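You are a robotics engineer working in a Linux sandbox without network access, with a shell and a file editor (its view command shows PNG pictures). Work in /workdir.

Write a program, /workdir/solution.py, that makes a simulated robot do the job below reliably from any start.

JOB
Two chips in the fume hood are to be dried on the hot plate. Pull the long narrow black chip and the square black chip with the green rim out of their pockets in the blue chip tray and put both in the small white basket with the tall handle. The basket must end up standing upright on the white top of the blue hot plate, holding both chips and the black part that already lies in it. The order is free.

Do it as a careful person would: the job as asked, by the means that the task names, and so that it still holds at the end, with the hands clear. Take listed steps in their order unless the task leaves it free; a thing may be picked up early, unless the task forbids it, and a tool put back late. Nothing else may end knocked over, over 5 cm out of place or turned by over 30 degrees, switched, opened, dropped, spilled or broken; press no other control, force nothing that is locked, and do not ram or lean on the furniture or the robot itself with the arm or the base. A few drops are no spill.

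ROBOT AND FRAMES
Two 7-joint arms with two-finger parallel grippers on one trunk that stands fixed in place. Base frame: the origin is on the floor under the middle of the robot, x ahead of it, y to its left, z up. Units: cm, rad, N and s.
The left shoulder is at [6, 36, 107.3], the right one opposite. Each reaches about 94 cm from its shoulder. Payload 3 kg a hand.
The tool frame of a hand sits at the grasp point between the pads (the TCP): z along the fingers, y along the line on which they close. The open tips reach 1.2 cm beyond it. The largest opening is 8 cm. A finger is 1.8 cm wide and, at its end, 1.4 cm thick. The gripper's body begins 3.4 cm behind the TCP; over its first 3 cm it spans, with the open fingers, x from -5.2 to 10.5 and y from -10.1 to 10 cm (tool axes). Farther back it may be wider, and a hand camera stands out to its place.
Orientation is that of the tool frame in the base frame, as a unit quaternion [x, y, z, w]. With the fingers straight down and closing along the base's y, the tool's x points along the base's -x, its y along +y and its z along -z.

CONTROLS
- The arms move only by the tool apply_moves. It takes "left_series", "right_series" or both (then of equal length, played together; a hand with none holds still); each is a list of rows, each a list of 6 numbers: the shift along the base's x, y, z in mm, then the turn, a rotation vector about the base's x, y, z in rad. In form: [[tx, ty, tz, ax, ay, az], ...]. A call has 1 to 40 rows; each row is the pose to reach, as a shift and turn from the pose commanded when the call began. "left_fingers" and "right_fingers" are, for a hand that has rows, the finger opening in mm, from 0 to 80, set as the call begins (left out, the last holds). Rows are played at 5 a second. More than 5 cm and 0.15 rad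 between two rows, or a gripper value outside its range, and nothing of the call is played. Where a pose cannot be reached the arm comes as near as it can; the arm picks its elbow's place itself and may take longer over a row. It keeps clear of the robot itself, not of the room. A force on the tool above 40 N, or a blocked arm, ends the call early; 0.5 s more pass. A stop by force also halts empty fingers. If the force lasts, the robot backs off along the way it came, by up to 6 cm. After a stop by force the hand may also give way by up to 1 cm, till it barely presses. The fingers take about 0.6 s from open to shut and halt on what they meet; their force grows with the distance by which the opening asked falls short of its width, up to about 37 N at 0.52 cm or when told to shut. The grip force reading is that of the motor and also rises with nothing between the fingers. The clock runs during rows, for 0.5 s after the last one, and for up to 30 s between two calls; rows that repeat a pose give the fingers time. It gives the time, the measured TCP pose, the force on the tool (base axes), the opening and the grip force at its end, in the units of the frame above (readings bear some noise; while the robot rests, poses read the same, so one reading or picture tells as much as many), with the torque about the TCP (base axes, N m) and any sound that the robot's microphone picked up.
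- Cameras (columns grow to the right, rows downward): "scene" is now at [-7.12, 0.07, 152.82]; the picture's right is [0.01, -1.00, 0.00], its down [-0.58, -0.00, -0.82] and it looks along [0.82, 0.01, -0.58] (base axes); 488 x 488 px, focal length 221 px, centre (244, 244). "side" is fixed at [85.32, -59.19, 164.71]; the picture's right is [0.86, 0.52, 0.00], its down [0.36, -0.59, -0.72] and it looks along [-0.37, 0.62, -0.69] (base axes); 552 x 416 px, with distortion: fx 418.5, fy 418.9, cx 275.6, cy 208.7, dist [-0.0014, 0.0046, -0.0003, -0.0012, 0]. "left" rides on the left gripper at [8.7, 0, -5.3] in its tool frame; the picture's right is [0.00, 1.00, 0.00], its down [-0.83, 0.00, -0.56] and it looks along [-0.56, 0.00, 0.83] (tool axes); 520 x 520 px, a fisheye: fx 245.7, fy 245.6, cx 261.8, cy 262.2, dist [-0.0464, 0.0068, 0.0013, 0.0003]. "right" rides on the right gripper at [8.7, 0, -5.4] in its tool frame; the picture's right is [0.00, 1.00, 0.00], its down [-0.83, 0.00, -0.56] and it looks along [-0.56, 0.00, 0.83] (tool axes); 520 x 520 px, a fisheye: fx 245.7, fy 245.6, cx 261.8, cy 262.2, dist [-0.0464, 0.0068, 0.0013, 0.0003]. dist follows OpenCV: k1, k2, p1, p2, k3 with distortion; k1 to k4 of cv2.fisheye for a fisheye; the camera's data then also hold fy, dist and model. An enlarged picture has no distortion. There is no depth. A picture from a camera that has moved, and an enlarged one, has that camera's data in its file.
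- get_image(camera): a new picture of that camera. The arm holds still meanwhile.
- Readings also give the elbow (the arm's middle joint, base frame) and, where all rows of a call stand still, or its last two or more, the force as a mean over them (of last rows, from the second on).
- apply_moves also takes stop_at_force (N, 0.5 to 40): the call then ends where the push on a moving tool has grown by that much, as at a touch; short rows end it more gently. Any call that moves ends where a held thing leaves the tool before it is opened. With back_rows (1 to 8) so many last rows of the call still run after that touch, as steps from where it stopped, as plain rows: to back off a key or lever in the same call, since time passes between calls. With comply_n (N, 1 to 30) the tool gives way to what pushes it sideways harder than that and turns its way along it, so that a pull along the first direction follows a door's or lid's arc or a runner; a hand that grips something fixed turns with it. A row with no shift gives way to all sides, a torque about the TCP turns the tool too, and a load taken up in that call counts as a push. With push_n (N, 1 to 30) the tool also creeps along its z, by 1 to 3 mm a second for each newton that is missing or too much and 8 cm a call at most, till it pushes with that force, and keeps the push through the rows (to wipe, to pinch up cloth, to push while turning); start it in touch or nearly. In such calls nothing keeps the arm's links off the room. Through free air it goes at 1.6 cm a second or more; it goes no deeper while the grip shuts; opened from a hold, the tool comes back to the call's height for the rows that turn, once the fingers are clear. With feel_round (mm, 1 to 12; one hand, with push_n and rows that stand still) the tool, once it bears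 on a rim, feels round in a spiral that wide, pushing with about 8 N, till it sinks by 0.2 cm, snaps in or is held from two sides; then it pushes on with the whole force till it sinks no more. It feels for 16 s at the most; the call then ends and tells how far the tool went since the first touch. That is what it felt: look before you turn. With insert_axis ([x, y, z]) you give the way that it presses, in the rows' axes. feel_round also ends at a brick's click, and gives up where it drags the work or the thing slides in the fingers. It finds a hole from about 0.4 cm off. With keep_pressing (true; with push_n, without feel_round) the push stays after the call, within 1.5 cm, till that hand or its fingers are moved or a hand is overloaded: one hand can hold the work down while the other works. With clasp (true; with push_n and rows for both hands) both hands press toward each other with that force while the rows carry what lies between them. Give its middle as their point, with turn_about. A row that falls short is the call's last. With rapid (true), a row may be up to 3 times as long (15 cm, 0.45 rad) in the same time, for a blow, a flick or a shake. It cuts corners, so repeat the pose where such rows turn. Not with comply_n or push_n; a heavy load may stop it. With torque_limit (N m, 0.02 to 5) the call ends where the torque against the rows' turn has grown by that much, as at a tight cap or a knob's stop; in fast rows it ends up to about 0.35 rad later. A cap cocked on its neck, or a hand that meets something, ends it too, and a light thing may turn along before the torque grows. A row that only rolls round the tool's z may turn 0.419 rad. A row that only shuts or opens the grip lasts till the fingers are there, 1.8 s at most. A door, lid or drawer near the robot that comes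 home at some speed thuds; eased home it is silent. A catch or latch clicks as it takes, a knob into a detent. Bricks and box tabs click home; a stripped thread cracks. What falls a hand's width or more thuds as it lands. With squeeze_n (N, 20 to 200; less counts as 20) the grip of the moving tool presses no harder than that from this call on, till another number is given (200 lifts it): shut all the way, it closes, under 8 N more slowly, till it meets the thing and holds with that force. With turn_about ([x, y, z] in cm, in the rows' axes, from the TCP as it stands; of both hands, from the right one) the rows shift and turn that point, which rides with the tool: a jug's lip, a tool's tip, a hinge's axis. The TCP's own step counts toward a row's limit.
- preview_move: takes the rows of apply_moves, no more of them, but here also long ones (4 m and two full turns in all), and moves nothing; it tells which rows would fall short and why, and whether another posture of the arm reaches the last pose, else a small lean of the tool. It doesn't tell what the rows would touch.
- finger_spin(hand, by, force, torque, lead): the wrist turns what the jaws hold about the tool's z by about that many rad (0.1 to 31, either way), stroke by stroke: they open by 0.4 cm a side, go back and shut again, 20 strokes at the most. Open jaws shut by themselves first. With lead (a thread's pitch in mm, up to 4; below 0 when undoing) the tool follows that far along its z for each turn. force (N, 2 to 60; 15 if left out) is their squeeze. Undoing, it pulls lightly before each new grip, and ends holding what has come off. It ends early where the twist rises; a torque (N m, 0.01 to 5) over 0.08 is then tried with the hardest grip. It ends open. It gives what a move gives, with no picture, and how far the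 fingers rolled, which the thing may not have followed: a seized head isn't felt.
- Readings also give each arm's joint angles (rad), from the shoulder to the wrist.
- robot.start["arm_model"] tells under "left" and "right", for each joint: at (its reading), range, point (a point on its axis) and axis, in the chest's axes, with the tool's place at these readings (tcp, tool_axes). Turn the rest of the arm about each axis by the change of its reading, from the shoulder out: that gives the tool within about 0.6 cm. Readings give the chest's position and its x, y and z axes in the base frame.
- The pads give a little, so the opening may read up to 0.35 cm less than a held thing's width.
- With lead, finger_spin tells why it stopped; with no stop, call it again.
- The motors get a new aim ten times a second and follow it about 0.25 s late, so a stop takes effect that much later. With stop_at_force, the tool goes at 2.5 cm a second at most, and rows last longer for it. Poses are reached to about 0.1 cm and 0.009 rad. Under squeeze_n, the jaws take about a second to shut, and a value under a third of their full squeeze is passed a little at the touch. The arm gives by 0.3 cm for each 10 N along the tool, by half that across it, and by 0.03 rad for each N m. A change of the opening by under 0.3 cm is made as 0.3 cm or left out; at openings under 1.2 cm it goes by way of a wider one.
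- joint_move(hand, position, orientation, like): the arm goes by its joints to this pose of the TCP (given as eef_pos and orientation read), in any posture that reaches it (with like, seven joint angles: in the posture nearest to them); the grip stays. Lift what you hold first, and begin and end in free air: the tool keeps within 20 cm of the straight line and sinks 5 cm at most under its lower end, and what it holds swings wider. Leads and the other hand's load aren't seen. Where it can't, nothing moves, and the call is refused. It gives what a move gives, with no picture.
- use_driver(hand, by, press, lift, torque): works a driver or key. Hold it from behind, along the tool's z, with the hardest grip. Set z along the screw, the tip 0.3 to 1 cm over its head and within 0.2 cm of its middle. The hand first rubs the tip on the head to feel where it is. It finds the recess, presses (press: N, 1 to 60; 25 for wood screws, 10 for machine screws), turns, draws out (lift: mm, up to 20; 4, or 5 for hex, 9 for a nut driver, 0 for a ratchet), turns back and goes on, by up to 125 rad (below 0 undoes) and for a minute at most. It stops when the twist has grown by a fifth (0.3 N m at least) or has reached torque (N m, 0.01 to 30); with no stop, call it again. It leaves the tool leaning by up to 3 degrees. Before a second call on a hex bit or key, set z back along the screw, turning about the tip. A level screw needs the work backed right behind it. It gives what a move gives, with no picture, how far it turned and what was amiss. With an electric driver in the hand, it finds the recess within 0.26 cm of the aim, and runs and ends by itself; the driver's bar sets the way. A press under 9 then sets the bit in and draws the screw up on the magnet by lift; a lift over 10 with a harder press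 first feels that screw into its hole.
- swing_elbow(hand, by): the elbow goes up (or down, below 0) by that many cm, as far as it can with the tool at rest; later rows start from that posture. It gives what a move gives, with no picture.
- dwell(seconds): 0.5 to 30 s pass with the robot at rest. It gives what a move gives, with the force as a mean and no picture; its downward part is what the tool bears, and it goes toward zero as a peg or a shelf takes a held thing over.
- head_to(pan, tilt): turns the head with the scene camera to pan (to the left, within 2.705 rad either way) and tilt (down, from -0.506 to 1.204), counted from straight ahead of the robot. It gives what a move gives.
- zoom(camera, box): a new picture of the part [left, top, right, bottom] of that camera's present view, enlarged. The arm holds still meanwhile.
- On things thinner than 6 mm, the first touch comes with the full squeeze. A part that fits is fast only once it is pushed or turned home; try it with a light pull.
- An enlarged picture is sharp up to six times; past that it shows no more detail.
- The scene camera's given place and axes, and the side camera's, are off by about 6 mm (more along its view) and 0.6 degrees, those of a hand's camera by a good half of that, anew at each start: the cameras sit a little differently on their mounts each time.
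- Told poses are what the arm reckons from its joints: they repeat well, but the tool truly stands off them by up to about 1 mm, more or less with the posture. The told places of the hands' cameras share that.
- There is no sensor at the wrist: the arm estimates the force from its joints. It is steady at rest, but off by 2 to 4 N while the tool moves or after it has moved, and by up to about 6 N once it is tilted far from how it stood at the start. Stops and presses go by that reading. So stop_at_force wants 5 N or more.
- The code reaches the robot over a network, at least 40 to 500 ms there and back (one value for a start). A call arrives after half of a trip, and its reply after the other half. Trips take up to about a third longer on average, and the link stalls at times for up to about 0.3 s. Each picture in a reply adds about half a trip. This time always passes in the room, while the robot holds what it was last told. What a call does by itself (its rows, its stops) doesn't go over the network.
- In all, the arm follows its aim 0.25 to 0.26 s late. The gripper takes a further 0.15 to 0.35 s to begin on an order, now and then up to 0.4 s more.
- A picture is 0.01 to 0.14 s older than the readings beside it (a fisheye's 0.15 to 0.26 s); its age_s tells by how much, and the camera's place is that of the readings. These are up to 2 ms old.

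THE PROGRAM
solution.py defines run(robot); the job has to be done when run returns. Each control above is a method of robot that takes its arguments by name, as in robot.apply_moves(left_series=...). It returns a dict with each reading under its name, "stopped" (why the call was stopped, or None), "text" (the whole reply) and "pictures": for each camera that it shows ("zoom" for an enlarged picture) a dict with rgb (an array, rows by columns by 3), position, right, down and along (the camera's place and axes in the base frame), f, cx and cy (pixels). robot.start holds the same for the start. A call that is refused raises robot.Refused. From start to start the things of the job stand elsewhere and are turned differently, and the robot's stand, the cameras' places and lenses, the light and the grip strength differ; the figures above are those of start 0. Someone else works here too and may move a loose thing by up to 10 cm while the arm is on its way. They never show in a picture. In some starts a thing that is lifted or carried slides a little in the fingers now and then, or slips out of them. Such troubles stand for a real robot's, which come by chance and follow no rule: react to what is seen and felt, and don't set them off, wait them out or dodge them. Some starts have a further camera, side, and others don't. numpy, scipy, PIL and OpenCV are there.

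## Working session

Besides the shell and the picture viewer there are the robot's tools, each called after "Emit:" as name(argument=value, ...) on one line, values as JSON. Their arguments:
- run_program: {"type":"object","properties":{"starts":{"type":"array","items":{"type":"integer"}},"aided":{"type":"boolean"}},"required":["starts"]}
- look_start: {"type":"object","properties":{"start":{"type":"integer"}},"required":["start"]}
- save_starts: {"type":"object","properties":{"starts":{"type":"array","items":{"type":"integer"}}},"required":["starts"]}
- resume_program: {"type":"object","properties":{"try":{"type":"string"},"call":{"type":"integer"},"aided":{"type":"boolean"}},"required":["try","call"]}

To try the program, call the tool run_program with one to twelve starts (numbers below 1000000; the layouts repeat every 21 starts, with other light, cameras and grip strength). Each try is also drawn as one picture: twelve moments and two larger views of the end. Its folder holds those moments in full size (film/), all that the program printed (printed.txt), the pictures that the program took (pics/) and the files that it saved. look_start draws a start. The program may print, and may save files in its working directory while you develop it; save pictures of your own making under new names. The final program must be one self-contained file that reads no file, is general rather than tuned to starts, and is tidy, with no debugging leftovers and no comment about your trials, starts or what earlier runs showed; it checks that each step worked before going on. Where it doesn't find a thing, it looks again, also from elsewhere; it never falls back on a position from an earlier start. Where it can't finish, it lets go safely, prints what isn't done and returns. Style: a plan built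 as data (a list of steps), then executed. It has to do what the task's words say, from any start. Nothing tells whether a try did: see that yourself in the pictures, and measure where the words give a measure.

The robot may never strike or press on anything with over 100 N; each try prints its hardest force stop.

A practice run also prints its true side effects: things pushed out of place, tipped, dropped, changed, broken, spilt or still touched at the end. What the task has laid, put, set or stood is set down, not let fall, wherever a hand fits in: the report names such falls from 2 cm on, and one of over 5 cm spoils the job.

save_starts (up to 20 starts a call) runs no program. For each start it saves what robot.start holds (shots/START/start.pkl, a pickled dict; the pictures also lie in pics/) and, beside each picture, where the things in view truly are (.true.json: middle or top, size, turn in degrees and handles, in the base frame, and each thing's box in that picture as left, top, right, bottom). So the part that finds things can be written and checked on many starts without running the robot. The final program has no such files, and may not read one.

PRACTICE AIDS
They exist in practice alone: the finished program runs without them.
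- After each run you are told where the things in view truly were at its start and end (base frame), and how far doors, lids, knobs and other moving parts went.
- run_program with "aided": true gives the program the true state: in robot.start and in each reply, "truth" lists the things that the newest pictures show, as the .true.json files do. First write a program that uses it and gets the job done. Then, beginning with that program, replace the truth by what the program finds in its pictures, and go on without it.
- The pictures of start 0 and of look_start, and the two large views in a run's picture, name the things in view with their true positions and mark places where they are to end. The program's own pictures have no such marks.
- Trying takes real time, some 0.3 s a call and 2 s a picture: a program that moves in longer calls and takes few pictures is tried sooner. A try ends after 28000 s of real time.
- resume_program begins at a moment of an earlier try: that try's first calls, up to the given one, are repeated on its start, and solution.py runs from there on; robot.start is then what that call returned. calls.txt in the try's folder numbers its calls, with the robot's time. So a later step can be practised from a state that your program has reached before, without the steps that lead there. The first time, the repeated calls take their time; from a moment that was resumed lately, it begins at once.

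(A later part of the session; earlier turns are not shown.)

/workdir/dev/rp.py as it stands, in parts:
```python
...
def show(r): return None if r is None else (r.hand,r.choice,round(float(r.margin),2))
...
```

Emit:
run_program(starts=[48,49,54,55,56,57,58,59,60,61,62,63], aided=true)

```text
start 48: the program ran to its end; ended at 223 s after 156 calls; force stops 0; side effects: none; picture: runs/020_start48/film.png
truly, at the start (base frame, cm): long chip middle [51.4, -1.3, 88.5], turned -166.0 degrees; dipping basket middle [54.2, -22.3, 95.2], turned 8.0 degrees; ball grid chip middle [47.5, -11.0, 88.1], turned -90.0 degrees; blue hot plate top top [60.0, 22.0, 97.0], turned -90.0 degrees; second fume hood sash middle [42.6, -13.5, 177.8], slid to 55.0 (shut 0.0, open 55.0)
truly, at the end (base frame, cm): long chip middle [59.5, 22.7, 99.2], turned 147.0 degrees; dipping basket middle [60.0, 22.6, 104.7], turned 7.0 degrees; ball grid chip middle [61.0, 24.1, 99.3], turned 5.0 degrees; blue hot plate top top [60.0, 22.0, 97.0], turned -90.0 degrees; blue hot plate cord middle [44.0, 48.3, 89.6]; blue hot plate power switch middle [47.2, 29.4, 92.5], turned to -13.0 degrees (shut -13.0, open 13.0); blue hot plate heat dial middle [46.7, 15.6, 92.2], turned to 0.0 degrees (shut 0.0, open 240.0)
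truly, parts that move: second fume hood sash slides from 0 (shut) to 550 (open) mm: 550 at the start, 550 to 550 on the way, 550 at the end; blue hot plate power switch turns from -13 (shut) to 13 (open) degrees: -13 at the start, -13 to -13 on the way, -13 at the end; blue hot plate heat dial turns from 0 (shut) to 240 (open) degrees: 0 at the start, 0 to 0 on the way, 0 at the end; second fume hood right socket flap turns from 0 (shut) to 120 (open) degrees: 0 at the start, 0 to 0 on the way, 0 at the end
Done: the basket stands on the hot plate with both chips.

start 49: the program ran to its end; ended at 238 s after 165 calls; force stops 0; side effects: none; picture: runs/020_start49/film.png
truly, at the start (base frame, cm): long chip middle [49.9, -2.4, 88.6], turned 39.0 degrees; dipping basket middle [82.4, -6.0, 95.2], turned 30.0 degrees; ball grid chip middle [47.5, -11.0, 88.1], turned -90.0 degrees; blue hot plate top top [60.0, 22.0, 97.0], turned -90.0 degrees; blue hot plate heat dial middle [46.7, 15.6, 92.2], turned to 0.0 degrees (shut 0.0, open 240.0); blue hot plate power switch middle [47.2, 29.4, 92.5], turned to -13.0 degrees (shut -13.0, open 13.0)
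truly, at the end (base frame, cm): long chip middle [59.6, 20.6, 99.2], turned 70.0 degrees; dipping basket middle [60.0, 21.7, 104.7], turned 90.0 degrees; ball grid chip middle [59.8, 21.4, 99.8], turned 70.0 degrees; blue hot plate top top [60.0, 22.0, 97.0], turned -90.0 degrees; blue hot plate plug middle [34.8, 62.4, 103.0], turned -90.0 degrees; blue hot plate cord middle [44.0, 48.3, 89.6]; blue hot plate power switch middle [47.2, 29.4, 92.5], turned to -13.0 degrees (shut -13.0, open 13.0); blue hot plate heat dial middle [46.7, 15.6, 92.2], turned to 0.0 degrees (shut 0.0, open 240.0)
truly, parts that move: blue hot plate heat dial turns from 0 (shut) to 240 (open) degrees: 0 at the start, 0 to 0 on the way, 0 at the end; blue hot plate power switch turns from -13 (shut) to 13 (open) degrees: -13 at the start, -13 to -13 on the way, -13 at the end
Done: the basket stands on the hot plate with both chips.

start 54: the program ran to its end; ended at 261 s after 153 calls; force stops 0; side effects: none; picture: runs/020_start54/film.png
truly, at the start (base frame, cm): long chip middle [60.8, -7.2, 88.6], turned -38.0 degrees; dipping basket middle [85.7, -9.8, 95.2], turned -20.0 degrees; ball grid chip middle [57.5, -11.0, 88.1], turned -90.0 degrees; blue hot plate top top [70.0, 22.0, 97.0], turned -90.0 degrees
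truly, at the end (base frame, cm): long chip middle [69.5, 22.0, 99.2], turned -21.0 degrees; dipping basket middle [69.6, 21.9, 104.7], turned -20.0 degrees; ball grid chip middle [69.5, 22.1, 99.8], turned -110.0 degrees; blue hot plate top top [70.0, 22.0, 97.0], turned -90.0 degrees; blue hot plate plug middle [44.8, 62.4, 103.0], turned -90.0 degrees; blue hot plate cord middle [54.0, 48.3, 89.6]; blue hot plate power switch middle [57.2, 29.4, 92.5], turned to -13.0 degrees (shut -13.0, open 13.0)
truly, parts that move: first fume hood nitrogen valve turns from 0 (shut) to 90 (open) degrees: 0 at the start, 0 to 0 on the way, 0 at the end; blue hot plate power switch turns from -13 (shut) to 13 (open) degrees: -13 at the start, -13 to -13 on the way, -13 at the end; blue hot plate heat dial turns from 0 (shut) to 240 (open) degrees: 0 at the start, 0 to 0 on the way, 0 at the end
Done: the basket stands on the hot plate with both chips.

start 55: the program ran to its end; ended at 239 s after 171 calls; force stops 0; side effects: none; picture: runs/020_start55/film.png
truly, at the start (base frame, cm): long chip middle [63.1, -6.4, 88.3], turned -15.0 degrees; dipping basket middle [81.9, -34.2, 95.2], turned 11.0 degrees; ball grid chip middle [57.5, -16.0, 88.1], turned -90.0 degrees; blue hot plate top top [70.0, 17.0, 97.0], turned -90.0 degrees; blue hot plate heat dial middle [56.7, 10.6, 92.2], turned to 0.0 degrees (shut 0.0, open 240.0); blue hot plate power switch middle [57.2, 24.4, 92.5], turned to -13.0 degrees (shut -13.0, open 13.0)
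truly, at the end (base frame, cm): long chip middle [70.0, 17.3, 99.2], turned 46.0 degrees; dipping basket middle [69.6, 17.2, 104.7], turned 71.0 degrees; ball grid chip middle [69.3, 16.3, 99.8], turned -22.0 degrees; blue hot plate top top [70.0, 17.0, 97.0], turned -90.0 degrees; blue hot plate plug middle [44.8, 57.4, 103.0], turned -90.0 degrees; blue hot plate cord middle [54.0, 43.3, 89.6]; blue hot plate power switch middle [57.2, 24.4, 92.5], turned to -13.0 degrees (shut -13.0, open 13.0)
truly, parts that move: blue hot plate heat dial turns from 0 (shut) to 240 (open) degrees: 0 at the start, 0 to 0 on the way, 0 at the end; blue hot plate power switch turns from -13 (shut) to 13 (open) degrees: -13 at the start, -13 to -13 on the way, -13 at the end; first fume hood nitrogen valve turns from 0 (shut) to 90 (open) degrees: 0 at the start, 0 to 0 on the way, 0 at the end; first fume hood water valve turns from 0 (shut) to 90 (open) degrees: 0 at the start, 0 to 0 on the way, 0 at the end
Setback: the basket is not where it was
Done: the basket stands on the hot plate with both chips.

start 56: the program ran to its end; ended at 338 s after 191 calls; force stops 0; side effects: none; picture: runs/020_start56/film.png
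truly, at the start (base frame, cm): long chip middle [51.8, 8.0, 88.5], turned 72.0 degrees; dipping basket middle [73.5, -20.0, 95.2], turned 134.0 degrees; ball grid chip middle [47.5, -1.0, 88.1], turned -90.0 degrees; blue hot plate top top [60.0, 32.0, 97.0], turned -90.0 degrees; blue hot plate heat dial middle [46.7, 25.6, 92.2], turned to 0.0 degrees (shut 0.0, open 240.0)
truly, at the end (base frame, cm): long chip middle [59.5, 32.3, 99.2], turned 0.0 degrees; dipping basket middle [60.2, 32.0, 104.7], turned -8.0 degrees; ball grid chip middle [59.5, 32.2, 99.8], turned -117.0 degrees; blue hot plate top top [60.0, 32.0, 97.0], turned -90.0 degrees; blue hot plate power switch middle [47.2, 39.4, 92.5], turned to -13.0 degrees (shut -13.0, open 13.0); blue hot plate plug middle [34.8, 72.4, 103.0], turned -90.0 degrees; blue hot plate cord middle [44.0, 58.3, 89.6]; blue hot plate heat dial middle [46.7, 25.6, 92.2], turned to 0.0 degrees (shut 0.0, open 240.0); second fume hood right socket flap middle [34.5, -79.4, 103.0], turned to 0.0 degrees (shut 0.0, open 120.0); power module middle [59.9, 31.9, 98.1], turned -7.0 degrees; beaker middle [56.0, -52.0, 91.1], turned -60.0 degrees; blue hot plate middle [59.0, 32.0, 92.2], turned -90.0 degrees
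truly, parts that move: blue hot plate heat dial turns from 0 (shut) to 240 (open) degrees: 0 at the start, 0 to 0 on the way, 0 at the end; blue hot plate power switch turns from -13 (shut) to 13 (open) degrees: -13 at the start, -13 to -13 on the way, -13 at the end; second fume hood right socket flap turns from 0 (shut) to 120 (open) degrees: 0 at the start, 0 to 0 on the way, 0 at the end
Done: the basket stands on the hot plate with both chips.

start 57: the program ran to its end; ended at 288 s after 199 calls; force stops 0; side effects: none; picture: runs/020_start57/film.png
truly, at the start (base frame, cm): long chip middle [50.9, -14.2, 88.6], turned -136.0 degrees; dipping basket middle [82.4, -25.2, 95.2], turned -168.0 degrees; ball grid chip middle [47.5, -21.0, 88.1], turned -90.0 degrees; blue hot plate top top [60.0, 12.0, 97.0], turned -90.0 degrees
truly, at the end (base frame, cm): long chip middle [58.7, 11.6, 99.2], turned 171.0 degrees; dipping basket middle [59.7, 11.8, 104.7], turned 11.0 degrees; ball grid chip middle [59.2, 11.7, 99.8], turned 11.0 degrees; blue hot plate top top [60.0, 12.0, 97.0], turned -90.0 degrees; blue hot plate plug middle [34.8, 52.4, 103.0], turned -90.0 degrees; blue hot plate cord middle [44.0, 38.3, 89.6]; blue hot plate power switch middle [47.2, 19.4, 92.5], turned to -13.0 degrees (shut -13.0, open 13.0)
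truly, parts that move: first fume hood nitrogen valve turns from 0 (shut) to 90 (open) degrees: 0 at the start, 0 to 0 on the way, 0 at the end; blue hot plate power switch turns from -13 (shut) to 13 (open) degrees: -13 at the start, -13 to -13 on the way, -13 at the end; blue hot plate heat dial turns from 0 (shut) to 240 (open) degrees: 0 at the start, 0 to 0 on the way, 0 at the end
Done: the basket stands on the hot plate with both chips.

start 58: the program ran to its end; ended at 353 s after 215 calls; force stops 0; side effects: none; picture: runs/020_start58/film.png
truly, at the start (base frame, cm): long chip middle [64.0, -2.0, 88.5], turned -42.0 degrees; dipping basket middle [86.3, -25.6, 95.2], turned 93.0 degrees; ball grid chip middle [62.5, -6.0, 88.1], turned -90.0 degrees; blue hot plate top top [75.0, 27.0, 97.0], turned -90.0 degrees; blue hot plate heat dial middle [61.7, 20.6, 92.2], turned to 0.0 degrees (shut 0.0, open 240.0)
truly, at the end (base frame, cm): long chip middle [75.1, 26.5, 99.2], turned -8.0 degrees; dipping basket middle [74.6, 26.7, 104.7], turned 168.0 degrees; ball grid chip middle [75.1, 26.8, 99.8], turned 78.0 degrees; blue hot plate top top [75.0, 27.0, 97.0], turned -90.0 degrees; blue hot plate plug middle [49.8, 67.4, 103.0], turned -90.0 degrees
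truly, parts that move: blue hot plate heat dial turns from 0 (shut) to 240 (open) degrees: 0 at the start, 0 to 0 on the way, 0 at the end; blue hot plate power switch turns from -13 (shut) to 13 (open) degrees: -13 at the start, -13 to -13 on the way, -13 at the end
Setback: the fingers do not hold the square chip
Done: the basket stands on the hot plate with both chips.

start 59: the program ran to its end; ended at 648 s after 427 calls; force stops 0; side effects: none; picture: runs/020_start59/film.png
truly, at the start (base frame, cm): long chip middle [54.2, -9.8, 88.5], turned 82.0 degrees; dipping basket middle [69.4, -18.6, 95.2], turned 23.0 degrees; ball grid chip middle [47.5, -16.0, 88.1], turned -90.0 degrees; blue hot plate top top [60.0, 17.0, 97.0], turned -90.0 degrees; second fume hood sash middle [42.7, -18.5, 177.8], slid to 55.0 (shut 0.0, open 55.0); chip tray middle [50.0, -11.0, 87.8], turned -90.0 degrees
truly, at the end (base frame, cm): long chip middle [56.7, -23.3, 87.9], turned -8.0 degrees; dipping basket middle [59.6, 16.6, 104.7], turned 65.0 degrees; ball grid chip middle [59.7, 16.6, 99.0], turned 27.0 degrees; blue hot plate top top [60.0, 17.0, 97.0], turned -90.0 degrees; blue hot plate plug middle [34.8, 57.4, 103.0], turned -90.0 degrees; blue hot plate cord middle [44.0, 43.3, 89.6]; blue hot plate power switch middle [47.2, 24.4, 92.5], turned to -13.0 degrees (shut -13.0, open 13.0)
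truly, parts that move: second fume hood sash slides from 0 (shut) to 550 (open) mm: 550 at the start, 550 to 550 on the way, 550 at the end; first fume hood nitrogen valve turns from 0 (shut) to 90 (open) degrees: 0 at the start, 0 to 0 on the way, 0 at the end; blue hot plate power switch turns from -13 (shut) to 13 (open) degrees: -13 at the start, -13 to -13 on the way, -13 at the end; blue hot plate heat dial turns from 0 (shut) to 240 (open) degrees: 0 at the start, 0 to 0 on the way, 0 at the end; second fume hood right socket flap turns from 0 (shut) to 120 (open) degrees: 0 at the start, 0 to 0 on the way, 0 at the end
Setback: the left hand did not get through: stopped in row 3 (left hand): the held thing left the tool; the commanded pose is now the measured one
Setback: the left hand did not get through: stopped in row 7 (left hand): the held thing left the tool; the commanded pose is now the measured one
Setback: the left hand did not get through: stopped in row 3 (left hand): the held thing left the tool; the commanded pose is now the measured one
Setback: the left hand did not get through: stopped in row 4 (left hand): the held thing left the tool; the commanded pose is now the measured one
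Setback: neither arm has a free way for this
Setback: neither arm has a free way for this
Setback: neither arm has a free way for this
Not done: lay the long chip in the basket

start 60: the program ran to its end; ended at 315 s after 163 calls; force stops 0; side effects: none; picture: runs/020_start60/film.png
truly, at the start (base frame, cm): long chip middle [50.3, -6.8, 88.6], turned -116.0 degrees; dipping basket middle [72.8, -19.0, 95.2], turned -32.0 degrees; ball grid chip middle [47.5, -11.0, 88.1], turned -90.0 degrees; blue hot plate top top [60.0, 22.0, 97.0], turned -90.0 degrees; blue hot plate heat dial middle [46.7, 15.6, 92.2], turned to 0.0 degrees (shut 0.0, open 240.0); blue hot plate power switch middle [47.2, 29.4, 92.5], turned to -13.0 degrees (shut -13.0, open 13.0)
truly, at the end (base frame, cm): long chip middle [59.4, 22.7, 99.2], turned 179.0 degrees; dipping basket middle [60.1, 22.5, 104.7], turned -1.0 degrees; ball grid chip middle [59.8, 22.5, 99.8], turned -21.0 degrees; blue hot plate top top [60.0, 22.0, 97.0], turned -90.0 degrees; blue hot plate plug middle [34.8, 62.4, 103.0], turned -90.0 degrees; blue hot plate cord middle [44.0, 48.3, 89.6]; blue hot plate power switch middle [47.2, 29.4, 92.5], turned to -13.0 degrees (shut -13.0, open 13.0); blue hot plate heat dial middle [46.7, 15.6, 92.2], turned to 0.0 degrees (shut 0.0, open 240.0)
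truly, parts that move: blue hot plate heat dial turns from 0 (shut) to 240 (open) degrees: 0 at the start, 0 to 0 on the way, 0 at the end; blue hot plate power switch turns from -13 (shut) to 13 (open) degrees: -13 at the start, -13 to -13 on the way, -13 at the end; first fume hood nitrogen valve turns from 0 (shut) to 90 (open) degrees: 0 at the start, 0 to 0 on the way, 0 at the end
Done: the basket stands on the hot plate with both chips.

start 61: the program ran to its end; ended at 288 s after 169 calls; force stops 0; side effects: none; picture: runs/020_start61/film.png
truly, at the start (base frame, cm): long chip middle [51.9, -9.5, 88.5], turned -46.0 degrees; dipping basket middle [55.5, -35.3, 95.2], turned -135.0 degrees; ball grid chip middle [47.5, -16.0, 88.1], turned -90.0 degrees; blue hot plate top top [60.0, 17.0, 97.0], turned -90.0 degrees; blue hot plate heat dial middle [46.7, 10.6, 92.2], turned to 0.0 degrees (shut 0.0, open 240.0); blue hot plate power switch middle [47.2, 24.4, 92.5], turned to -13.0 degrees (shut -13.0, open 13.0); blue hot plate middle [59.0, 17.0, 92.2], turned -90.0 degrees; chip tray middle [50.0, -11.0, 87.8], turned -90.0 degrees
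truly, at the end (base frame, cm): long chip middle [59.4, 16.8, 99.2], turned -37.0 degrees; dipping basket middle [59.7, 16.8, 104.7], turned -75.0 degrees; ball grid chip middle [59.6, 16.9, 99.8], turned -35.0 degrees; blue hot plate top top [60.0, 17.0, 97.0], turned -90.0 degrees; blue hot plate plug middle [34.8, 57.4, 103.0], turned -90.0 degrees; blue hot plate cord middle [44.0, 43.3, 89.6]; blue hot plate power switch middle [47.2, 24.4, 92.5], turned to -13.0 degrees (shut -13.0, open 13.0)
truly, parts that move: blue hot plate heat dial turns from 0 (shut) to 240 (open) degrees: 0 at the start, 0 to 0 on the way, 0 at the end; blue hot plate power switch turns from -13 (shut) to 13 (open) degrees: -13 at the start, -13 to -13 on the way, -13 at the end; first fume hood nitrogen valve turns from 0 (shut) to 90 (open) degrees: 0 at the start, 0 to 0 on the way, 0 at the end; second fume hood right socket flap turns from 0 (shut) to 120 (open) degrees: 0 at the start, 0 to 0 on the way, 0 at the end
Setback: the left arm was stopped on its way: stopped (left hand): the arm was blocked; the commanded pose is now the measured one
Done: the basket stands on the hot plate with both chips.

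start 62: the program ran to its end; ended at 459 s after 249 calls; force stops 0; side effects: none; picture: runs/020_start62/film.png
truly, at the start (base frame, cm): long chip middle [67.8, -21.7, 88.3], turned 0.0 degrees; dipping basket middle [64.6, -31.6, 95.2], turned -10.0 degrees; ball grid chip middle [62.5, -21.0, 88.1], turned -90.0 degrees; blue hot plate top top [75.0, 12.0, 97.0], turned -90.0 degrees
truly, at the end (base frame, cm): long chip middle [78.3, -13.5, 89.7], turned 8.0 degrees; dipping basket middle [78.9, -13.3, 95.2], turned 8.0 degrees; ball grid chip middle [78.3, -13.4, 90.3], turned -81.0 degrees; blue hot plate top top [75.0, 12.0, 97.0], turned -90.0 degrees; blue hot plate plug middle [49.8, 52.4, 103.0], turned -90.0 degrees; first fume hood nitrogen valve middle [49.8, 65.6, 118.0], turned to 0.0 degrees (shut 0.0, open 90.0); first fume hood water valve middle [49.8, 65.6, 127.0], turned to 0.0 degrees (shut 0.0, open 90.0); blue hot plate cord middle [59.0, 38.3, 89.6]
truly, parts that move: first fume hood nitrogen valve turns from 0 (shut) to 90 (open) degrees: 0 at the start, 0 to 0 on the way, 0 at the end; first fume hood water valve turns from 0 (shut) to 90 (open) degrees: 0 at the start, 0 to 0 on the way, 0 at the end; blue hot plate heat dial turns from 0 (shut) to 240 (open) degrees: 0 at the start, 0 to 0 on the way, 0 at the end; blue hot plate power switch turns from -13 (shut) to 13 (open) degrees: -13 at the start, -13 to -13 on the way, -13 at the end
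Setback: the basket is not where it was
Setback: the basket is not where it was
Setback: the basket is not where it was
Setback: the basket is not where it was
Setback: the basket is not where it was
Setback: the basket is not where it was
Not done: stand the basket on the hot plate

start 63: the program ran to its end; ended at 316 s after 181 calls; force stops 1, the hardest at 40 N; side effects: none; picture: runs/020_start63/film.png
truly, at the start (base frame, cm): long chip middle [62.7, -7.2, 88.5], turned -35.0 degrees; dipping basket middle [65.6, -30.6, 95.2], turned -19.0 degrees; ball grid chip middle [57.5, -11.0, 88.1], turned -90.0 degrees; blue hot plate top top [70.0, 22.0, 97.0], turned -90.0 degrees; blue hot plate heat dial middle [56.7, 15.6, 92.2], turned to 0.0 degrees (shut 0.0, open 240.0)
truly, at the end (base frame, cm): long chip middle [69.1, 22.1, 99.2], turned -21.0 degrees; dipping basket middle [69.7, 22.2, 104.7], turned -18.0 degrees; ball grid chip middle [69.2, 22.5, 99.8], turned 163.0 degrees; blue hot plate top top [70.0, 22.0, 97.0], turned -90.0 degrees; blue hot plate plug middle [44.8, 62.4, 103.0], turned -90.0 degrees; blue hot plate cord middle [54.0, 48.3, 89.6]; blue hot plate power switch middle [57.2, 29.4, 92.5], turned to -13.0 degrees (shut -13.0, open 13.0)
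truly, parts that move: blue hot plate heat dial turns from 0 (shut) to 240 (open) degrees: 0 at the start, 0 to 0 on the way, 0 at the end; blue hot plate power switch turns from -13 (shut) to 13 (open) degrees: -13 at the start, -13 to -13 on the way, -13 at the end; second fume hood right socket flap turns from 0 (shut) to 120 (open) degrees: 0 at the start, 0 to 0 on the way, 0 at the end
Setback: the fingers do not hold the square chip
Done: the basket stands on the hot plate with both chips.
```

```bash
cd /workdir; cat > dev/show.sh <<'E'
#!/bin/bash
# show.sh run [pattern-to-keep]
grep -E "^##|route|measure|stopped${2:+|$2}" runs/$1/dev.log | sed 's/; the commanded.*//; s/np.float64//g; s/array//g; s/stopped in row//; s/the force on the tool changed by as much as was asked/FORCE/' | cut -c1-${W:-200}
E
for s in 59 62; do echo == $s; dev/show.sh 020_start$s; done
```

```text
== 59
## Step: check the head's camera against a hand's
    route left (0, 0, 10, 17) margin 1.00 [ 1.28  0.62 -0.57  1.49  0.35  1.14  0.65] cpu 3
    measure left square chip found [ 47.57 -15.94  87.9    0.  ] ERR [0.07 0.06 0.  ]
## Step: lay the long chip in the basket
    route left (180, -20, False) margin 0.62 [ 0.13  0.73  0.9   1.54 -0.6   1.17 -0.68] cpu 13
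    measure left long chip found [54.39 -9.78 87.9  84.75] ERR [0.19 0.02 2.75]
  54 apply l t=72.2 [54.35, -10.55, 99.3] F [0.5, -1.4, 0.2] w 0.77 g 0.0   3 (left hand): the held thing left the tool
## Setback: the left hand did not get through:  3 (left hand): the held thing left the tool
## Step: lay the long chip in the basket
    route left (180, -20, False) margin 0.88 [ 0.27  0.79  0.87  1.42 -0.62  1.22 -0.46] cpu 24
    measure left long chip found [ 51.24 -14.57  87.9   91.14] ERR [-0.06  0.03  1.14]
  81 apply l t=116.5 [55.48, -16.19, 100.45] F [-1.0, 0.4, 0.7] w 0.0 g 0.0   7 (left hand): the held thing left the tool
## Setback: the left hand did not get through:  7 (left hand): the held thing left the tool
## Step: lay the long chip in the basket
    route left (0, -20, False) margin 1.00 [ 0.79  0.75  0.08  1.19 -0.06  1.21  0.91] cpu 32
    measure left long chip found [ 51.75 -20.74  87.9    2.25] ERR [-0.15 -0.04 -0.75]
  104 apply l t=154.1 [52.45, -20.73, 89.98] F [1.4, -1.8, -0.2] w 0.0 g 26.4   3 (left hand): the held thing left the tool
## Setback: the left hand did not get through:  3 (left hand): the held thing left the tool
## Step: lay the long chip in the basket
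    route left (0, -20, True) margin 1.00 [ 0.38  0.93  0.8   1.12 -0.63  1.33  1.15] cpu 40
    measure left long chip found [ 51.77 -21.27  87.9   -0.36] ERR [-0.13 -0.47 -3.36]
  133 apply l t=199.7 [58.2, -19.83, 106.98] F [0.6, -0.4, -0.1] w 0.0 g 0.0   4 (left hand): the held thing left the tool
## Setback: the left hand did not get through:  4 (left hand): the held thing left the tool
## Step: stand the basket within easy reach
    route left (([ 47.5 , -28.  ,  87.5 ,   5.46]), 270, 35, (-17.041868533856245)) margin 1.00 [-0.03  0.92  1.01  1.26 -0.56  0.76 -0.34] cpu 51
    measure left basket found [ 69.22 -18.5   87.5   22.5 ] ERR [-0.08  0.14 -0.5 ]
## Step: stand the basket within easy reach
    route right (([ 47.5 , -28.  ,  87.5 ,   5.46]), 90, 20, (-0.1518685338562591)) margin 1.00 [-1.92  0.64  2.04  2.37 -0.25  1.07 -1.35] cpu 64
    measure right basket found [ 46.98 -27.93  87.5    5.64] ERR [-0.42  0.18  0.64]
## Step: stand the basket within easy reach
    route right (([ 47.5 , -28.  ,  87.5 ,   5.46]), 90, 20, (-0.5418685338562454)) margin 1.00 [-1.91  0.64  2.03  2.37 -0.24  1.07 -1.36] cpu 73
    measure right basket found [ 47.1  -27.95  87.5    5.64] ERR [-0.4   0.16 -0.36]
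## Step: stand the basket within easy reach
    route right (([ 47.5 , -28.  ,  87.5 ,   5.46]), 90, 20, (-0.1818685338562318)) margin 1.00 [-1.92  0.64  2.03  2.37 -0.25  1.07 -1.36] cpu 82
    measure right basket found [ 47.1  -28.02  87.5    6.  ] ERR [-0.4   0.09  0.  ]
## Step: stand the basket within easy reach
    route right (([ 47.5 , -28.  ,  87.5 ,   5.46]), 90, 20, (-0.1818685338562318)) margin 1.00 [-1.92  0.64  2.03  2.37 -0.24  1.07 -1.36] cpu 91
    measure right basket found [ 47.15 -28.08  87.5    6.  ] ERR [-0.35  0.13  1.  ]
## Step: stand the basket within easy reach
    route right (([ 47.5 , -28.  ,  87.5 ,   5.46]), 90, 20, (0.20813146614375455)) margin 1.00 [-1.92  0.64  2.04  2.37 -0.25  1.07 -1.35] cpu 101
    measure right basket found [ 47.05 -28.    87.5    5.25] ERR [-0.45  0.21  0.25]
  319 apply r t=498.8 [50.79, -27.75, 102.19] F [-1.2, 1.7, 1.6] w 0.73 g 34.6 {'stop_at_force': 8}  5 (right hand): FORCE
## Step: lay the long chip in the basket
## Setback: neither arm has a free way for this
## Step: lay the long chip in the basket
## Setback: neither arm has a free way for this
## Step: lay the long chip in the basket
## Setback: neither arm has a free way for this
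## Step: lay the square chip in the basket
    route left (270, -40, False) margin 0.32 [ 0.87  0.58  0.09  1.47 -0.05  1.09 -0.59] cpu 112
    measure left square chip found [ 47.59 -16.07  87.9   -0.36] ERR [-0.01  0.13  0.64]
    measure left basket found [ 47.4  -28.15  87.5    5.25] ERR [-0.1  -0.04  0.25]
## Step: stand the basket on the hot plate
    route left (([59.5 , 16.6 , 97.  , 65.64]), 270, 50, (60.0)) margin 0.35 [ 0.52  0.39  0.46  1.76  0.82  0.38 -1.27] cpu 119
    measure left basket found [ 47.42 -28.05  87.5    4.5 ] ERR [-0.08  0.06 -0.5 ]
## Not done: lay the long chip in the basket
== 62
## Step: check the head's camera against a hand's
    route right (40, 0, 10, 17) margin 0.88 [ 0.23  0.33  0.09  1.83 -0.04  0.98 -0.37] cpu 3
    measure right square chip found [ 62.37 -20.94  87.9    0.75] ERR [-0.13  0.06  0.75]
## Step: stand the basket within easy reach
    route right (([ 78.5 , -13.5 ,  87.5 ,   8.63]), 0, 20, (19.489057248982675)) margin 1.00 [ 0.01 -0.02  0.08  2.2  -0.16  0.63  0.39] cpu 14
    measure right basket found [ 64.2 -31.6  87.5 -10.5] ERR [-0.3  -0.02 -0.5 ]
## Step: lay the long chip in the basket
    route right (0, 0, False) margin 1.00 [ 0.14  0.48  0.09  1.64 -0.05  1.03  0.25] cpu 21
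    measure right long chip found [ 67.69 -21.78  87.9   -0.75] ERR [-0.11 -0.08 -0.75]
    measure right basket found [  78.53  -13.37   87.5  -171.39] ERR [-0.27 -0.06  0.61]
## Step: lay the square chip in the basket
    route right (0, 0, False) margin 1.00 [ 0.16  0.35  0.09  1.84 -0.04  0.96  0.27] cpu 29
    measure right square chip found [ 62.29 -20.83  87.9    1.14] ERR [-0.21 -0.03  1.14]
    measure right basket found [  78.52  -13.42   87.5  -171.39] ERR [-0.28 -0.11  0.61]
## Step: stand the basket on the hot plate
    route right (([74.75, 11.96, 97.  , 67.89]), 0, 50, (60.0)) margin 1.00 [ 0.45  0.4  -0.21  1.81 -0.47  0.08  0.61] cpu 34
    measure right basket found None ERR None
## Setback: the basket is not where it was
## Step: stand the basket on the hot plate
    route right (([74.75, 11.95, 97.  , 67.89]), 0, 50, (60.0)) margin 1.00 [ 0.45  0.4  -0.21  1.81 -0.47  0.08  0.61] cpu 39
    measure right basket found None ERR None
## Setback: the basket is not where it was
## Step: stand the basket on the hot plate
    route right (([74.75, 11.95, 97.  , 68.61]), 0, 50, (60.0)) margin 1.00 [ 0.44  0.4  -0.2   1.81 -0.45  0.08  0.57] cpu 43
    measure right basket found None ERR None
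## Setback: the basket is not where it was
## Step: stand the basket on the hot plate
    route right (([74.75, 11.95, 97.  , 68.61]), 0, 50, (60.0)) margin 1.00 [ 0.44  0.4  -0.2   1.81 -0.45  0.08  0.57] cpu 49
    measure right basket found None ERR None
## Setback: the basket is not where it was
## Step: stand the basket on the hot plate
    route right (([74.75, 11.95, 97.  , 67.89]), 0, 50, (60.0)) margin 1.00 [ 0.45  0.4  -0.21  1.81 -0.47  0.08  0.61] cpu 53
    measure right basket found None ERR None
## Setback: the basket is not where it was
## Step: stand the basket on the hot plate
    route right (([74.75, 11.95, 97.  , 68.25]), 0, 50, (60.0)) margin 1.00 [ 0.44  0.4  -0.2   1.81 -0.46  0.08  0.59] cpu 58
    measure right basket found None ERR None
## Setback: the basket is not where it was
## Not done: stand the basket on the hot plate
```

```bash
cd /workdir && grep -v "^      find" runs/020_start59/dev.log | sed 's/; the commanded.*//' | awk '/lay the long/{c++} c>=1 && c<=4' | grep -v -E "joint|survey" | cut -c1-170 | head -130
```

```text
## Step: lay the long chip in the basket
    route left (180, -20, False) margin 0.62 [ 0.13  0.73  0.9   1.54 -0.6   1.17 -0.68] cpu 13
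  40 apply l t=54.8 [53.37, -14.39, 98.17] F [-0.5, -0.6, 0.5] w 3.04 g 0.0 {'left_fingers': 30.0}  
    measure left long chip found [54.39 -9.78 87.9  84.75] ERR [0.19 0.02 2.75]
  42 apply l t=56.6 [54.34, -10.36, 91.07] F [0.8, -0.7, 2.2] w 3.04 g 0.0   
  43 apply l t=58.0 [54.34, -10.39, 89.77] F [0.0, -1.3, 1.8] w 3.04 g 0.1 {'stop_at_force': 8}  
  44 apply l t=59.2 [54.35, -10.42, 89.52] F [-0.3, -1.6, 1.4] w 3.04 g 0.0   
  45 apply l t=60.4 [54.35, -10.4, 89.41] F [-0.7, -1.5, 1.4] w 3.04 g 0.1   
  46 apply l t=61.6 [54.36, -10.39, 89.16] F [-0.1, -0.9, 1.3] w 3.04 g 0.0   
  47 apply l t=62.8 [54.38, -10.39, 89.12] F [-0.5, -0.2, 5.2] w 3.04 g 0.0   
  48 apply l t=64.0 [54.37, -10.38, 89.12] F [-0.3, -1.4, 1.4] w 3.04 g 0.0   
  49 apply l t=64.9 [54.37, -10.4, 89.53] F [0.0, -0.9, 0.1] w 3.04 g 0.0   
      truth long chip [54.3, -9.8, 88.5] 85.0 tilt 6
      truth chip tray [50.1, -11.0, 87.8] -90.0 tilt 0
  50 apply l t=67.7 [54.37, -10.41, 89.53] F [0.3, -1.0, -0.1] w 1.33 g 18.7 {'left_fingers': 0.0}  
      truth long chip [54.3, -9.8, 89.7] 85.0 tilt 6
  51 apply l t=69.5 [54.33, -10.44, 90.76] F [0.1, -1.7, -0.1] w 1.33 g 18.8   
      truth long chip [54.3, -9.7, 93.1] 85.0 tilt 6
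  52 apply l t=70.9 [54.31, -10.35, 94.07] F [1.5, -1.8, 1.4] w 1.33 g 19.5   
      truth long chip [54.3, -9.7, 93.0] 85.0 tilt 6
      truth long chip [52.3, -14.3, 88.7] -99.0 tilt 2
  54 apply l t=72.2 [54.35, -10.55, 99.3] F [0.5, -1.4, 0.2] w 0.77 g 0.0  stopped in row 3 (left hand): the held thing left the tool
## Setback: the left hand did not get through: stopped in row 3 (left hand): the held thing left the tool
      truth long chip [51.3, -14.6, 88.5] -90.0 tilt 7
## Step: lay the long chip in the basket
    route left (180, -20, False) margin 0.88 [ 0.27  0.79  0.87  1.42 -0.62  1.22 -0.46] cpu 24
  69 apply l t=100.6 [51.19, -19.14, 98.13] F [0.9, -0.9, 0.8] w 3.01 g 0.0 {'left_fingers': 30.0}  
    measure left long chip found [ 51.24 -14.57  87.9   91.14] ERR [-0.06  0.03  1.14]
  71 apply l t=102.4 [51.19, -15.21, 91.12] F [-0.3, 0.4, 0.8] w 3.01 g 0.1   
  72 apply l t=103.8 [51.29, -15.18, 89.71] F [0.0, -1.1, 0.0] w 3.01 g 0.2 {'stop_at_force': 8}  
  73 apply l t=105.0 [51.3, -15.18, 89.58] F [0.8, -1.3, -0.2] w 3.01 g 0.2   
      truth ball grid chip [47.6, -16.0, 88.1] -90.0 tilt 0
  74 apply l t=106.1 [51.33, -15.2, 89.51] F [0.5, -0.3, 3.1] w 3.01 g 0.4   
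      truth long chip [51.2, -14.6, 88.5] -90.0 tilt 6
      truth ball grid chip [47.5, -16.0, 88.1] -90.0 tilt 0
  75 apply l t=107.3 [51.31, -15.21, 89.58] F [0.4, -0.9, -0.3] w 3.01 g 0.1   
      truth long chip [51.2, -14.7, 88.5] -88.0 tilt 6
  76 apply l t=109.9 [51.31, -15.21, 89.58] F [0.5, -0.9, -0.3] w 1.29 g 19.6 {'left_fingers': 0.0}  
      truth long chip [51.2, -14.7, 89.8] -89.0 tilt 6
  77 apply l t=111.7 [51.28, -15.2, 90.84] F [-0.3, -1.0, 0.2] w 1.29 g 18.7   
      truth long chip [51.1, -14.6, 93.0] -89.0 tilt 6
  78 apply l t=113.1 [51.25, -15.17, 94.09] F [0.4, -0.7, 0.3] w 1.29 g 18.6   
      truth long chip [51.5, -14.6, 98.4] -95.0 tilt 6
  80 apply l t=114.8 [51.58, -15.16, 99.5] F [-0.1, -0.8, 1.0] w 1.29 g 18.7   
      truth long chip [52.0, -20.3, 88.1] 0.0 tilt 165
  81 apply l t=116.5 [55.48, -16.19, 100.45] F [-1.0, 0.4, 0.7] w 0.0 g 0.0  stopped in row 7 (left hand): the held thing left the tool
## Setback: the left hand did not get through: stopped in row 7 (left hand): the held thing left the tool
      truth long chip [51.9, -20.7, 87.9] 3.0 tilt 180
## Step: lay the long chip in the basket
    route left (0, -20, False) margin 1.00 [ 0.79  0.75  0.08  1.19 -0.06  1.21  0.91] cpu 32
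  96 apply l t=143.4 [55.88, -20.17, 98.11] F [-0.7, -0.7, 0.0] w 3.01 g 0.2 {'left_fingers': 30.0}  
    measure left long chip found [ 51.75 -20.74  87.9    2.25] ERR [-0.15 -0.04 -0.75]
  98 apply l t=145.2 [52.31, -20.75, 91.18] F [1.1, -0.2, -0.2] w 3.01 g 0.0   
  99 apply l t=146.6 [52.38, -20.7, 89.69] F [1.6, -2.1, 1.3] w 3.01 g 0.1 {'stop_at_force': 8}  
  100 apply l t=147.8 [52.38, -20.7, 89.47] F [1.7, -1.6, 1.3] w 3.01 g 0.0   
  101 apply l t=148.9 [52.38, -20.71, 89.44] F [1.4, -1.3, 3.1] w 3.01 g 0.1   
  102 apply l t=150.1 [52.36, -20.7, 89.51] F [1.6, -1.6, 0.7] w 3.01 g 0.0   
      truth long chip [51.9, -20.8, 87.9] 3.0 tilt 180
  103 apply l t=152.9 [52.35, -20.7, 89.52] F [1.3, -1.7, 1.1] w 1.29 g 19.5 {'left_fingers': 0.0}  
  104 apply l t=154.1 [52.45, -20.73, 89.98] F [1.4, -1.8, -0.2] w 0.0 g 26.4  stopped in row 3 (left hand): the held thing left the tool
## Setback: the left hand did not get through: stopped in row 3 (left hand): the held thing left the tool
  105 apply l t=156.3 [52.46, -20.73, 98.13] F [-0.4, -0.1, 0.5] w 0.0 g 26.4   
## Step: lay the long chip in the basket
    route left (0, -20, True) margin 1.00 [ 0.38  0.93  0.8   1.12 -0.63  1.33  1.15] cpu 40
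  120 apply l t=182.2 [55.93, -20.78, 98.13] F [-0.7, -2.1, -0.5] w 3.01 g 0.0 {'left_fingers': 30.0}  
    measure left long chip found [ 51.77 -21.27  87.9   -0.36] ERR [-0.13 -0.47 -3.36]
  122 apply l t=184.0 [52.36, -21.25, 91.15] F [0.3, -0.7, 0.1] w 3.01 g 0.0   
  123 apply l t=185.4 [52.37, -21.25, 89.71] F [-0.9, -0.9, 1.7] w 3.01 g 0.1 {'stop_at_force': 8}  
  124 apply l t=186.6 [52.39, -21.25, 89.5] F [-0.8, -0.5, 1.3] w 3.01 g 0.0   
  125 apply l t=187.8 [52.39, -21.27, 89.38] F [-1.3, 0.1, 4.0] w 3.01 g 0.3   
  126 apply l t=189.0 [52.39, -21.28, 89.36] F [-2.0, 0.6, 6.8] w 3.01 g 0.3   
  127 apply l t=190.2 [52.4, -21.27, 89.4] F [-1.1, -0.4, 2.2] w 3.01 g 0.0   
      truth long chip [51.9, -21.3, 87.9] 0.0 tilt 180
      truth ball grid chip [47.6, -16.2, 88.1] -91.0 tilt 0
      truth chip tray [50.2, -11.3, 87.8] -91.0 tilt 0
  128 apply l t=192.7 [52.4, -21.26, 89.41] F [-1.3, -0.4, 1.1] w 1.29 g 20.3 {'left_fingers': 0.0}  
      truth long chip [51.9, -21.4, 89.1] 0.0 tilt 179
  129 apply l t=194.5 [52.39, -21.3, 90.61] F [0.0, -1.2, -0.7] w 1.29 g 19.0   
      truth long chip [51.8, -21.3, 92.7] 0.0 tilt 180
  130 apply l t=195.9 [52.35, -21.26, 94.17] F [0.2, -1.4, -1.5] w 1.29 g 19.5   
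      truth long chip [51.5, -20.9, 105.5] 1.0 tilt 180
  132 apply l t=198.4 [51.99, -20.84, 106.97] F [0.4, 0.1, -0.3] w 1.29 g 19.4   
      truth long chip [56.7, -23.2, 88.1] -3.0 tilt 5
  133 apply l t=199.7 [58.2, -19.83, 106.98] F [0.6, -0.4, -0.1] w 0.0 g 0.0  stopped in row 4 (left hand): the held thing left the tool
## Setback: the left hand did not get through: stopped in row 4 (left hand): the held thing left the tool
      truth long chip [56.7, -23.3, 87.9] -8.0 tilt 0
## Step: stand the basket within easy reach
    route left (array([ 47.5 , -28.  ,  87.5 ,   5.46]), 270, 35, np.float64(-17.041868533856245)) margin 1.00 [-0.03  0.92  1.01  1.26 -0.56  0.76 -0.34] cpu 51
  148 apply l t=231.5 [71.18, -14.33, 108.41] F [0.1, -0.8, 0.7] w 4.41 g 0.1 {'left_fingers': 44.0}  
    measure left basket found [ 69.22 -18.5   87.5   22.5 ] ERR [-0.08  0.14 -0.5 ]
  150 apply l t=233.1 [71.38, -15.41, 104.25] F [-0.8, 0.5, 1.7] w 4.41 g 0.2   
  151 apply l t=234.7 [72.24, -17.3, 101.42] F [0.9, 0.0, 1.3] w 4.41 g 0.2   
      truth dipping basket [69.2, -18.6, 95.3] 22.0 tilt 0
      truth power module [69.2, -18.6, 88.6] 22.0 tilt 0
  152 apply l t=236.9 [72.24, -17.31, 101.41] F [0.4, -0.1, 0.4] w 0.77 g 34.4 {'left_fingers': 0.0}  
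      truth dipping basket [69.2, -18.6, 97.8] 23.0 tilt 0
      truth power module [69.1, -18.6, 91.1] 23.0 tilt 0
  153 apply l t=238.7 [72.28, -17.19, 103.88] F [1.3, 0.8, -0.5] w 0.77 g 33.8   
      truth dipping basket [47.4, -28.1, 97.8] 6.0 tilt 0
      truth power module [47.3, -28.2, 91.1] 6.0 tilt 0
  154 apply l t=242.3 [50.74, -27.76, 103.88] F [0.4, -0.2, -0.8] w 0.77 g 34.4   
      truth dipping basket [47.5, -28.0, 97.8] 6.0 tilt 0
      truth power module [47.4, -28.1, 91.2] 6.0 tilt 0
  155 apply l t=243.2 [50.74, -27.66, 103.95] F [0.5, -0.3, -0.6] w 0.77 g 33.9   
      truth dipping basket [47.5, -28.0, 97.8] 5.0 tilt 0
      truth power module [47.4, -28.1, 91.1] 5.0 tilt 0
  156 apply l t=244.2 [50.77, -27.65, 103.89] F [0.6, 0.2, -0.2] w 0.77 g 33.7   
      truth dipping basket [47.4, -28.1, 95.9] 5.0 tilt 0
      truth power module [47.3, -28.0, 89.3] 5.0 tilt 0
  157 apply l t=245.8 [50.69, -27.75, 102.06] F [1.5, -0.2, -0.2] w 0.77 g 33.9 {'stop_at_force': 8}  
      truth dipping basket [47.4, -28.1, 95.7] 5.0 tilt 0
      truth power module [47.3, -28.0, 89.0] 5.0 tilt 0
  158 apply l t=247.0 [50.69, -27.76, 101.79] F [1.0, -1.1, 0.2] w 0.77 g 33.4   
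      truth dipping basket [47.5, -28.1, 95.5] 5.0 tilt 0
      truth power module [47.4, -28.0, 88.8] 5.0 tilt 0
  159 apply l t=248.2 [50.71, -27.76, 101.62] F [0.7, -1.0, 0.1] w 0.77 g 33.5   
      truth dipping basket [47.5, -28.1, 95.3] 5.0 tilt 0
      truth power module [47.4, -28.0, 88.7] 5.0 tilt 0
  160 apply l t=249.3 [50.75, -27.77, 101.44] F [0.9, -1.0, 0.3] w 0.77 g 33.8   
      truth power module [47.4, -28.1, 88.6] 5.0 tilt 0
  161 apply l t=250.5 [50.74, -27.78, 101.37] F [0.5, -0.7, 4.9] w 0.77 g 33.8   
  162 apply l t=251.7 [50.74, -27.78, 101.37] F [0.8, -1.3, 4.2] w 0.77 g 34.2   
      truth dipping basket [47.5, -28.1, 95.2] 5.0 tilt 0
  163 apply l t=253.3 [50.74, -27.71, 101.32] F [1.7, -1.3, 1.4] w 4.38 g 0.0 {'left_fingers': 44.0}  
  164 apply l t=254.7 [50.44, -25.7, 104.22] F [0.6, -1.0, 0.3] w 4.38 g 0.0   
  165 apply l t=255.8 [50.47, -24.7, 108.46] F [-0.1, -1.9, 0.2] w 4.38 g 0.1   
## Step: stand the basket within easy reach
    route right (array([ 47.5 , -28.  ,  87.5 ,   5.46]), 90, 20, np.float64(-0.1518685338562591)) margin 1.00 [-1.92  0.64  2.04  2.37 -0.25  1.07 -1.35] cpu 64
  182 apply r t=290.2 [51.05, -30.46, 107.33] F [1.4, 0.0, -0.1] w 4.41 g 0.1 {'right_fingers': 44.0}  
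    measure right basket found [ 46.98 -27.93  87.5    5.64] ERR [-0.42  0.18  0.64]
```

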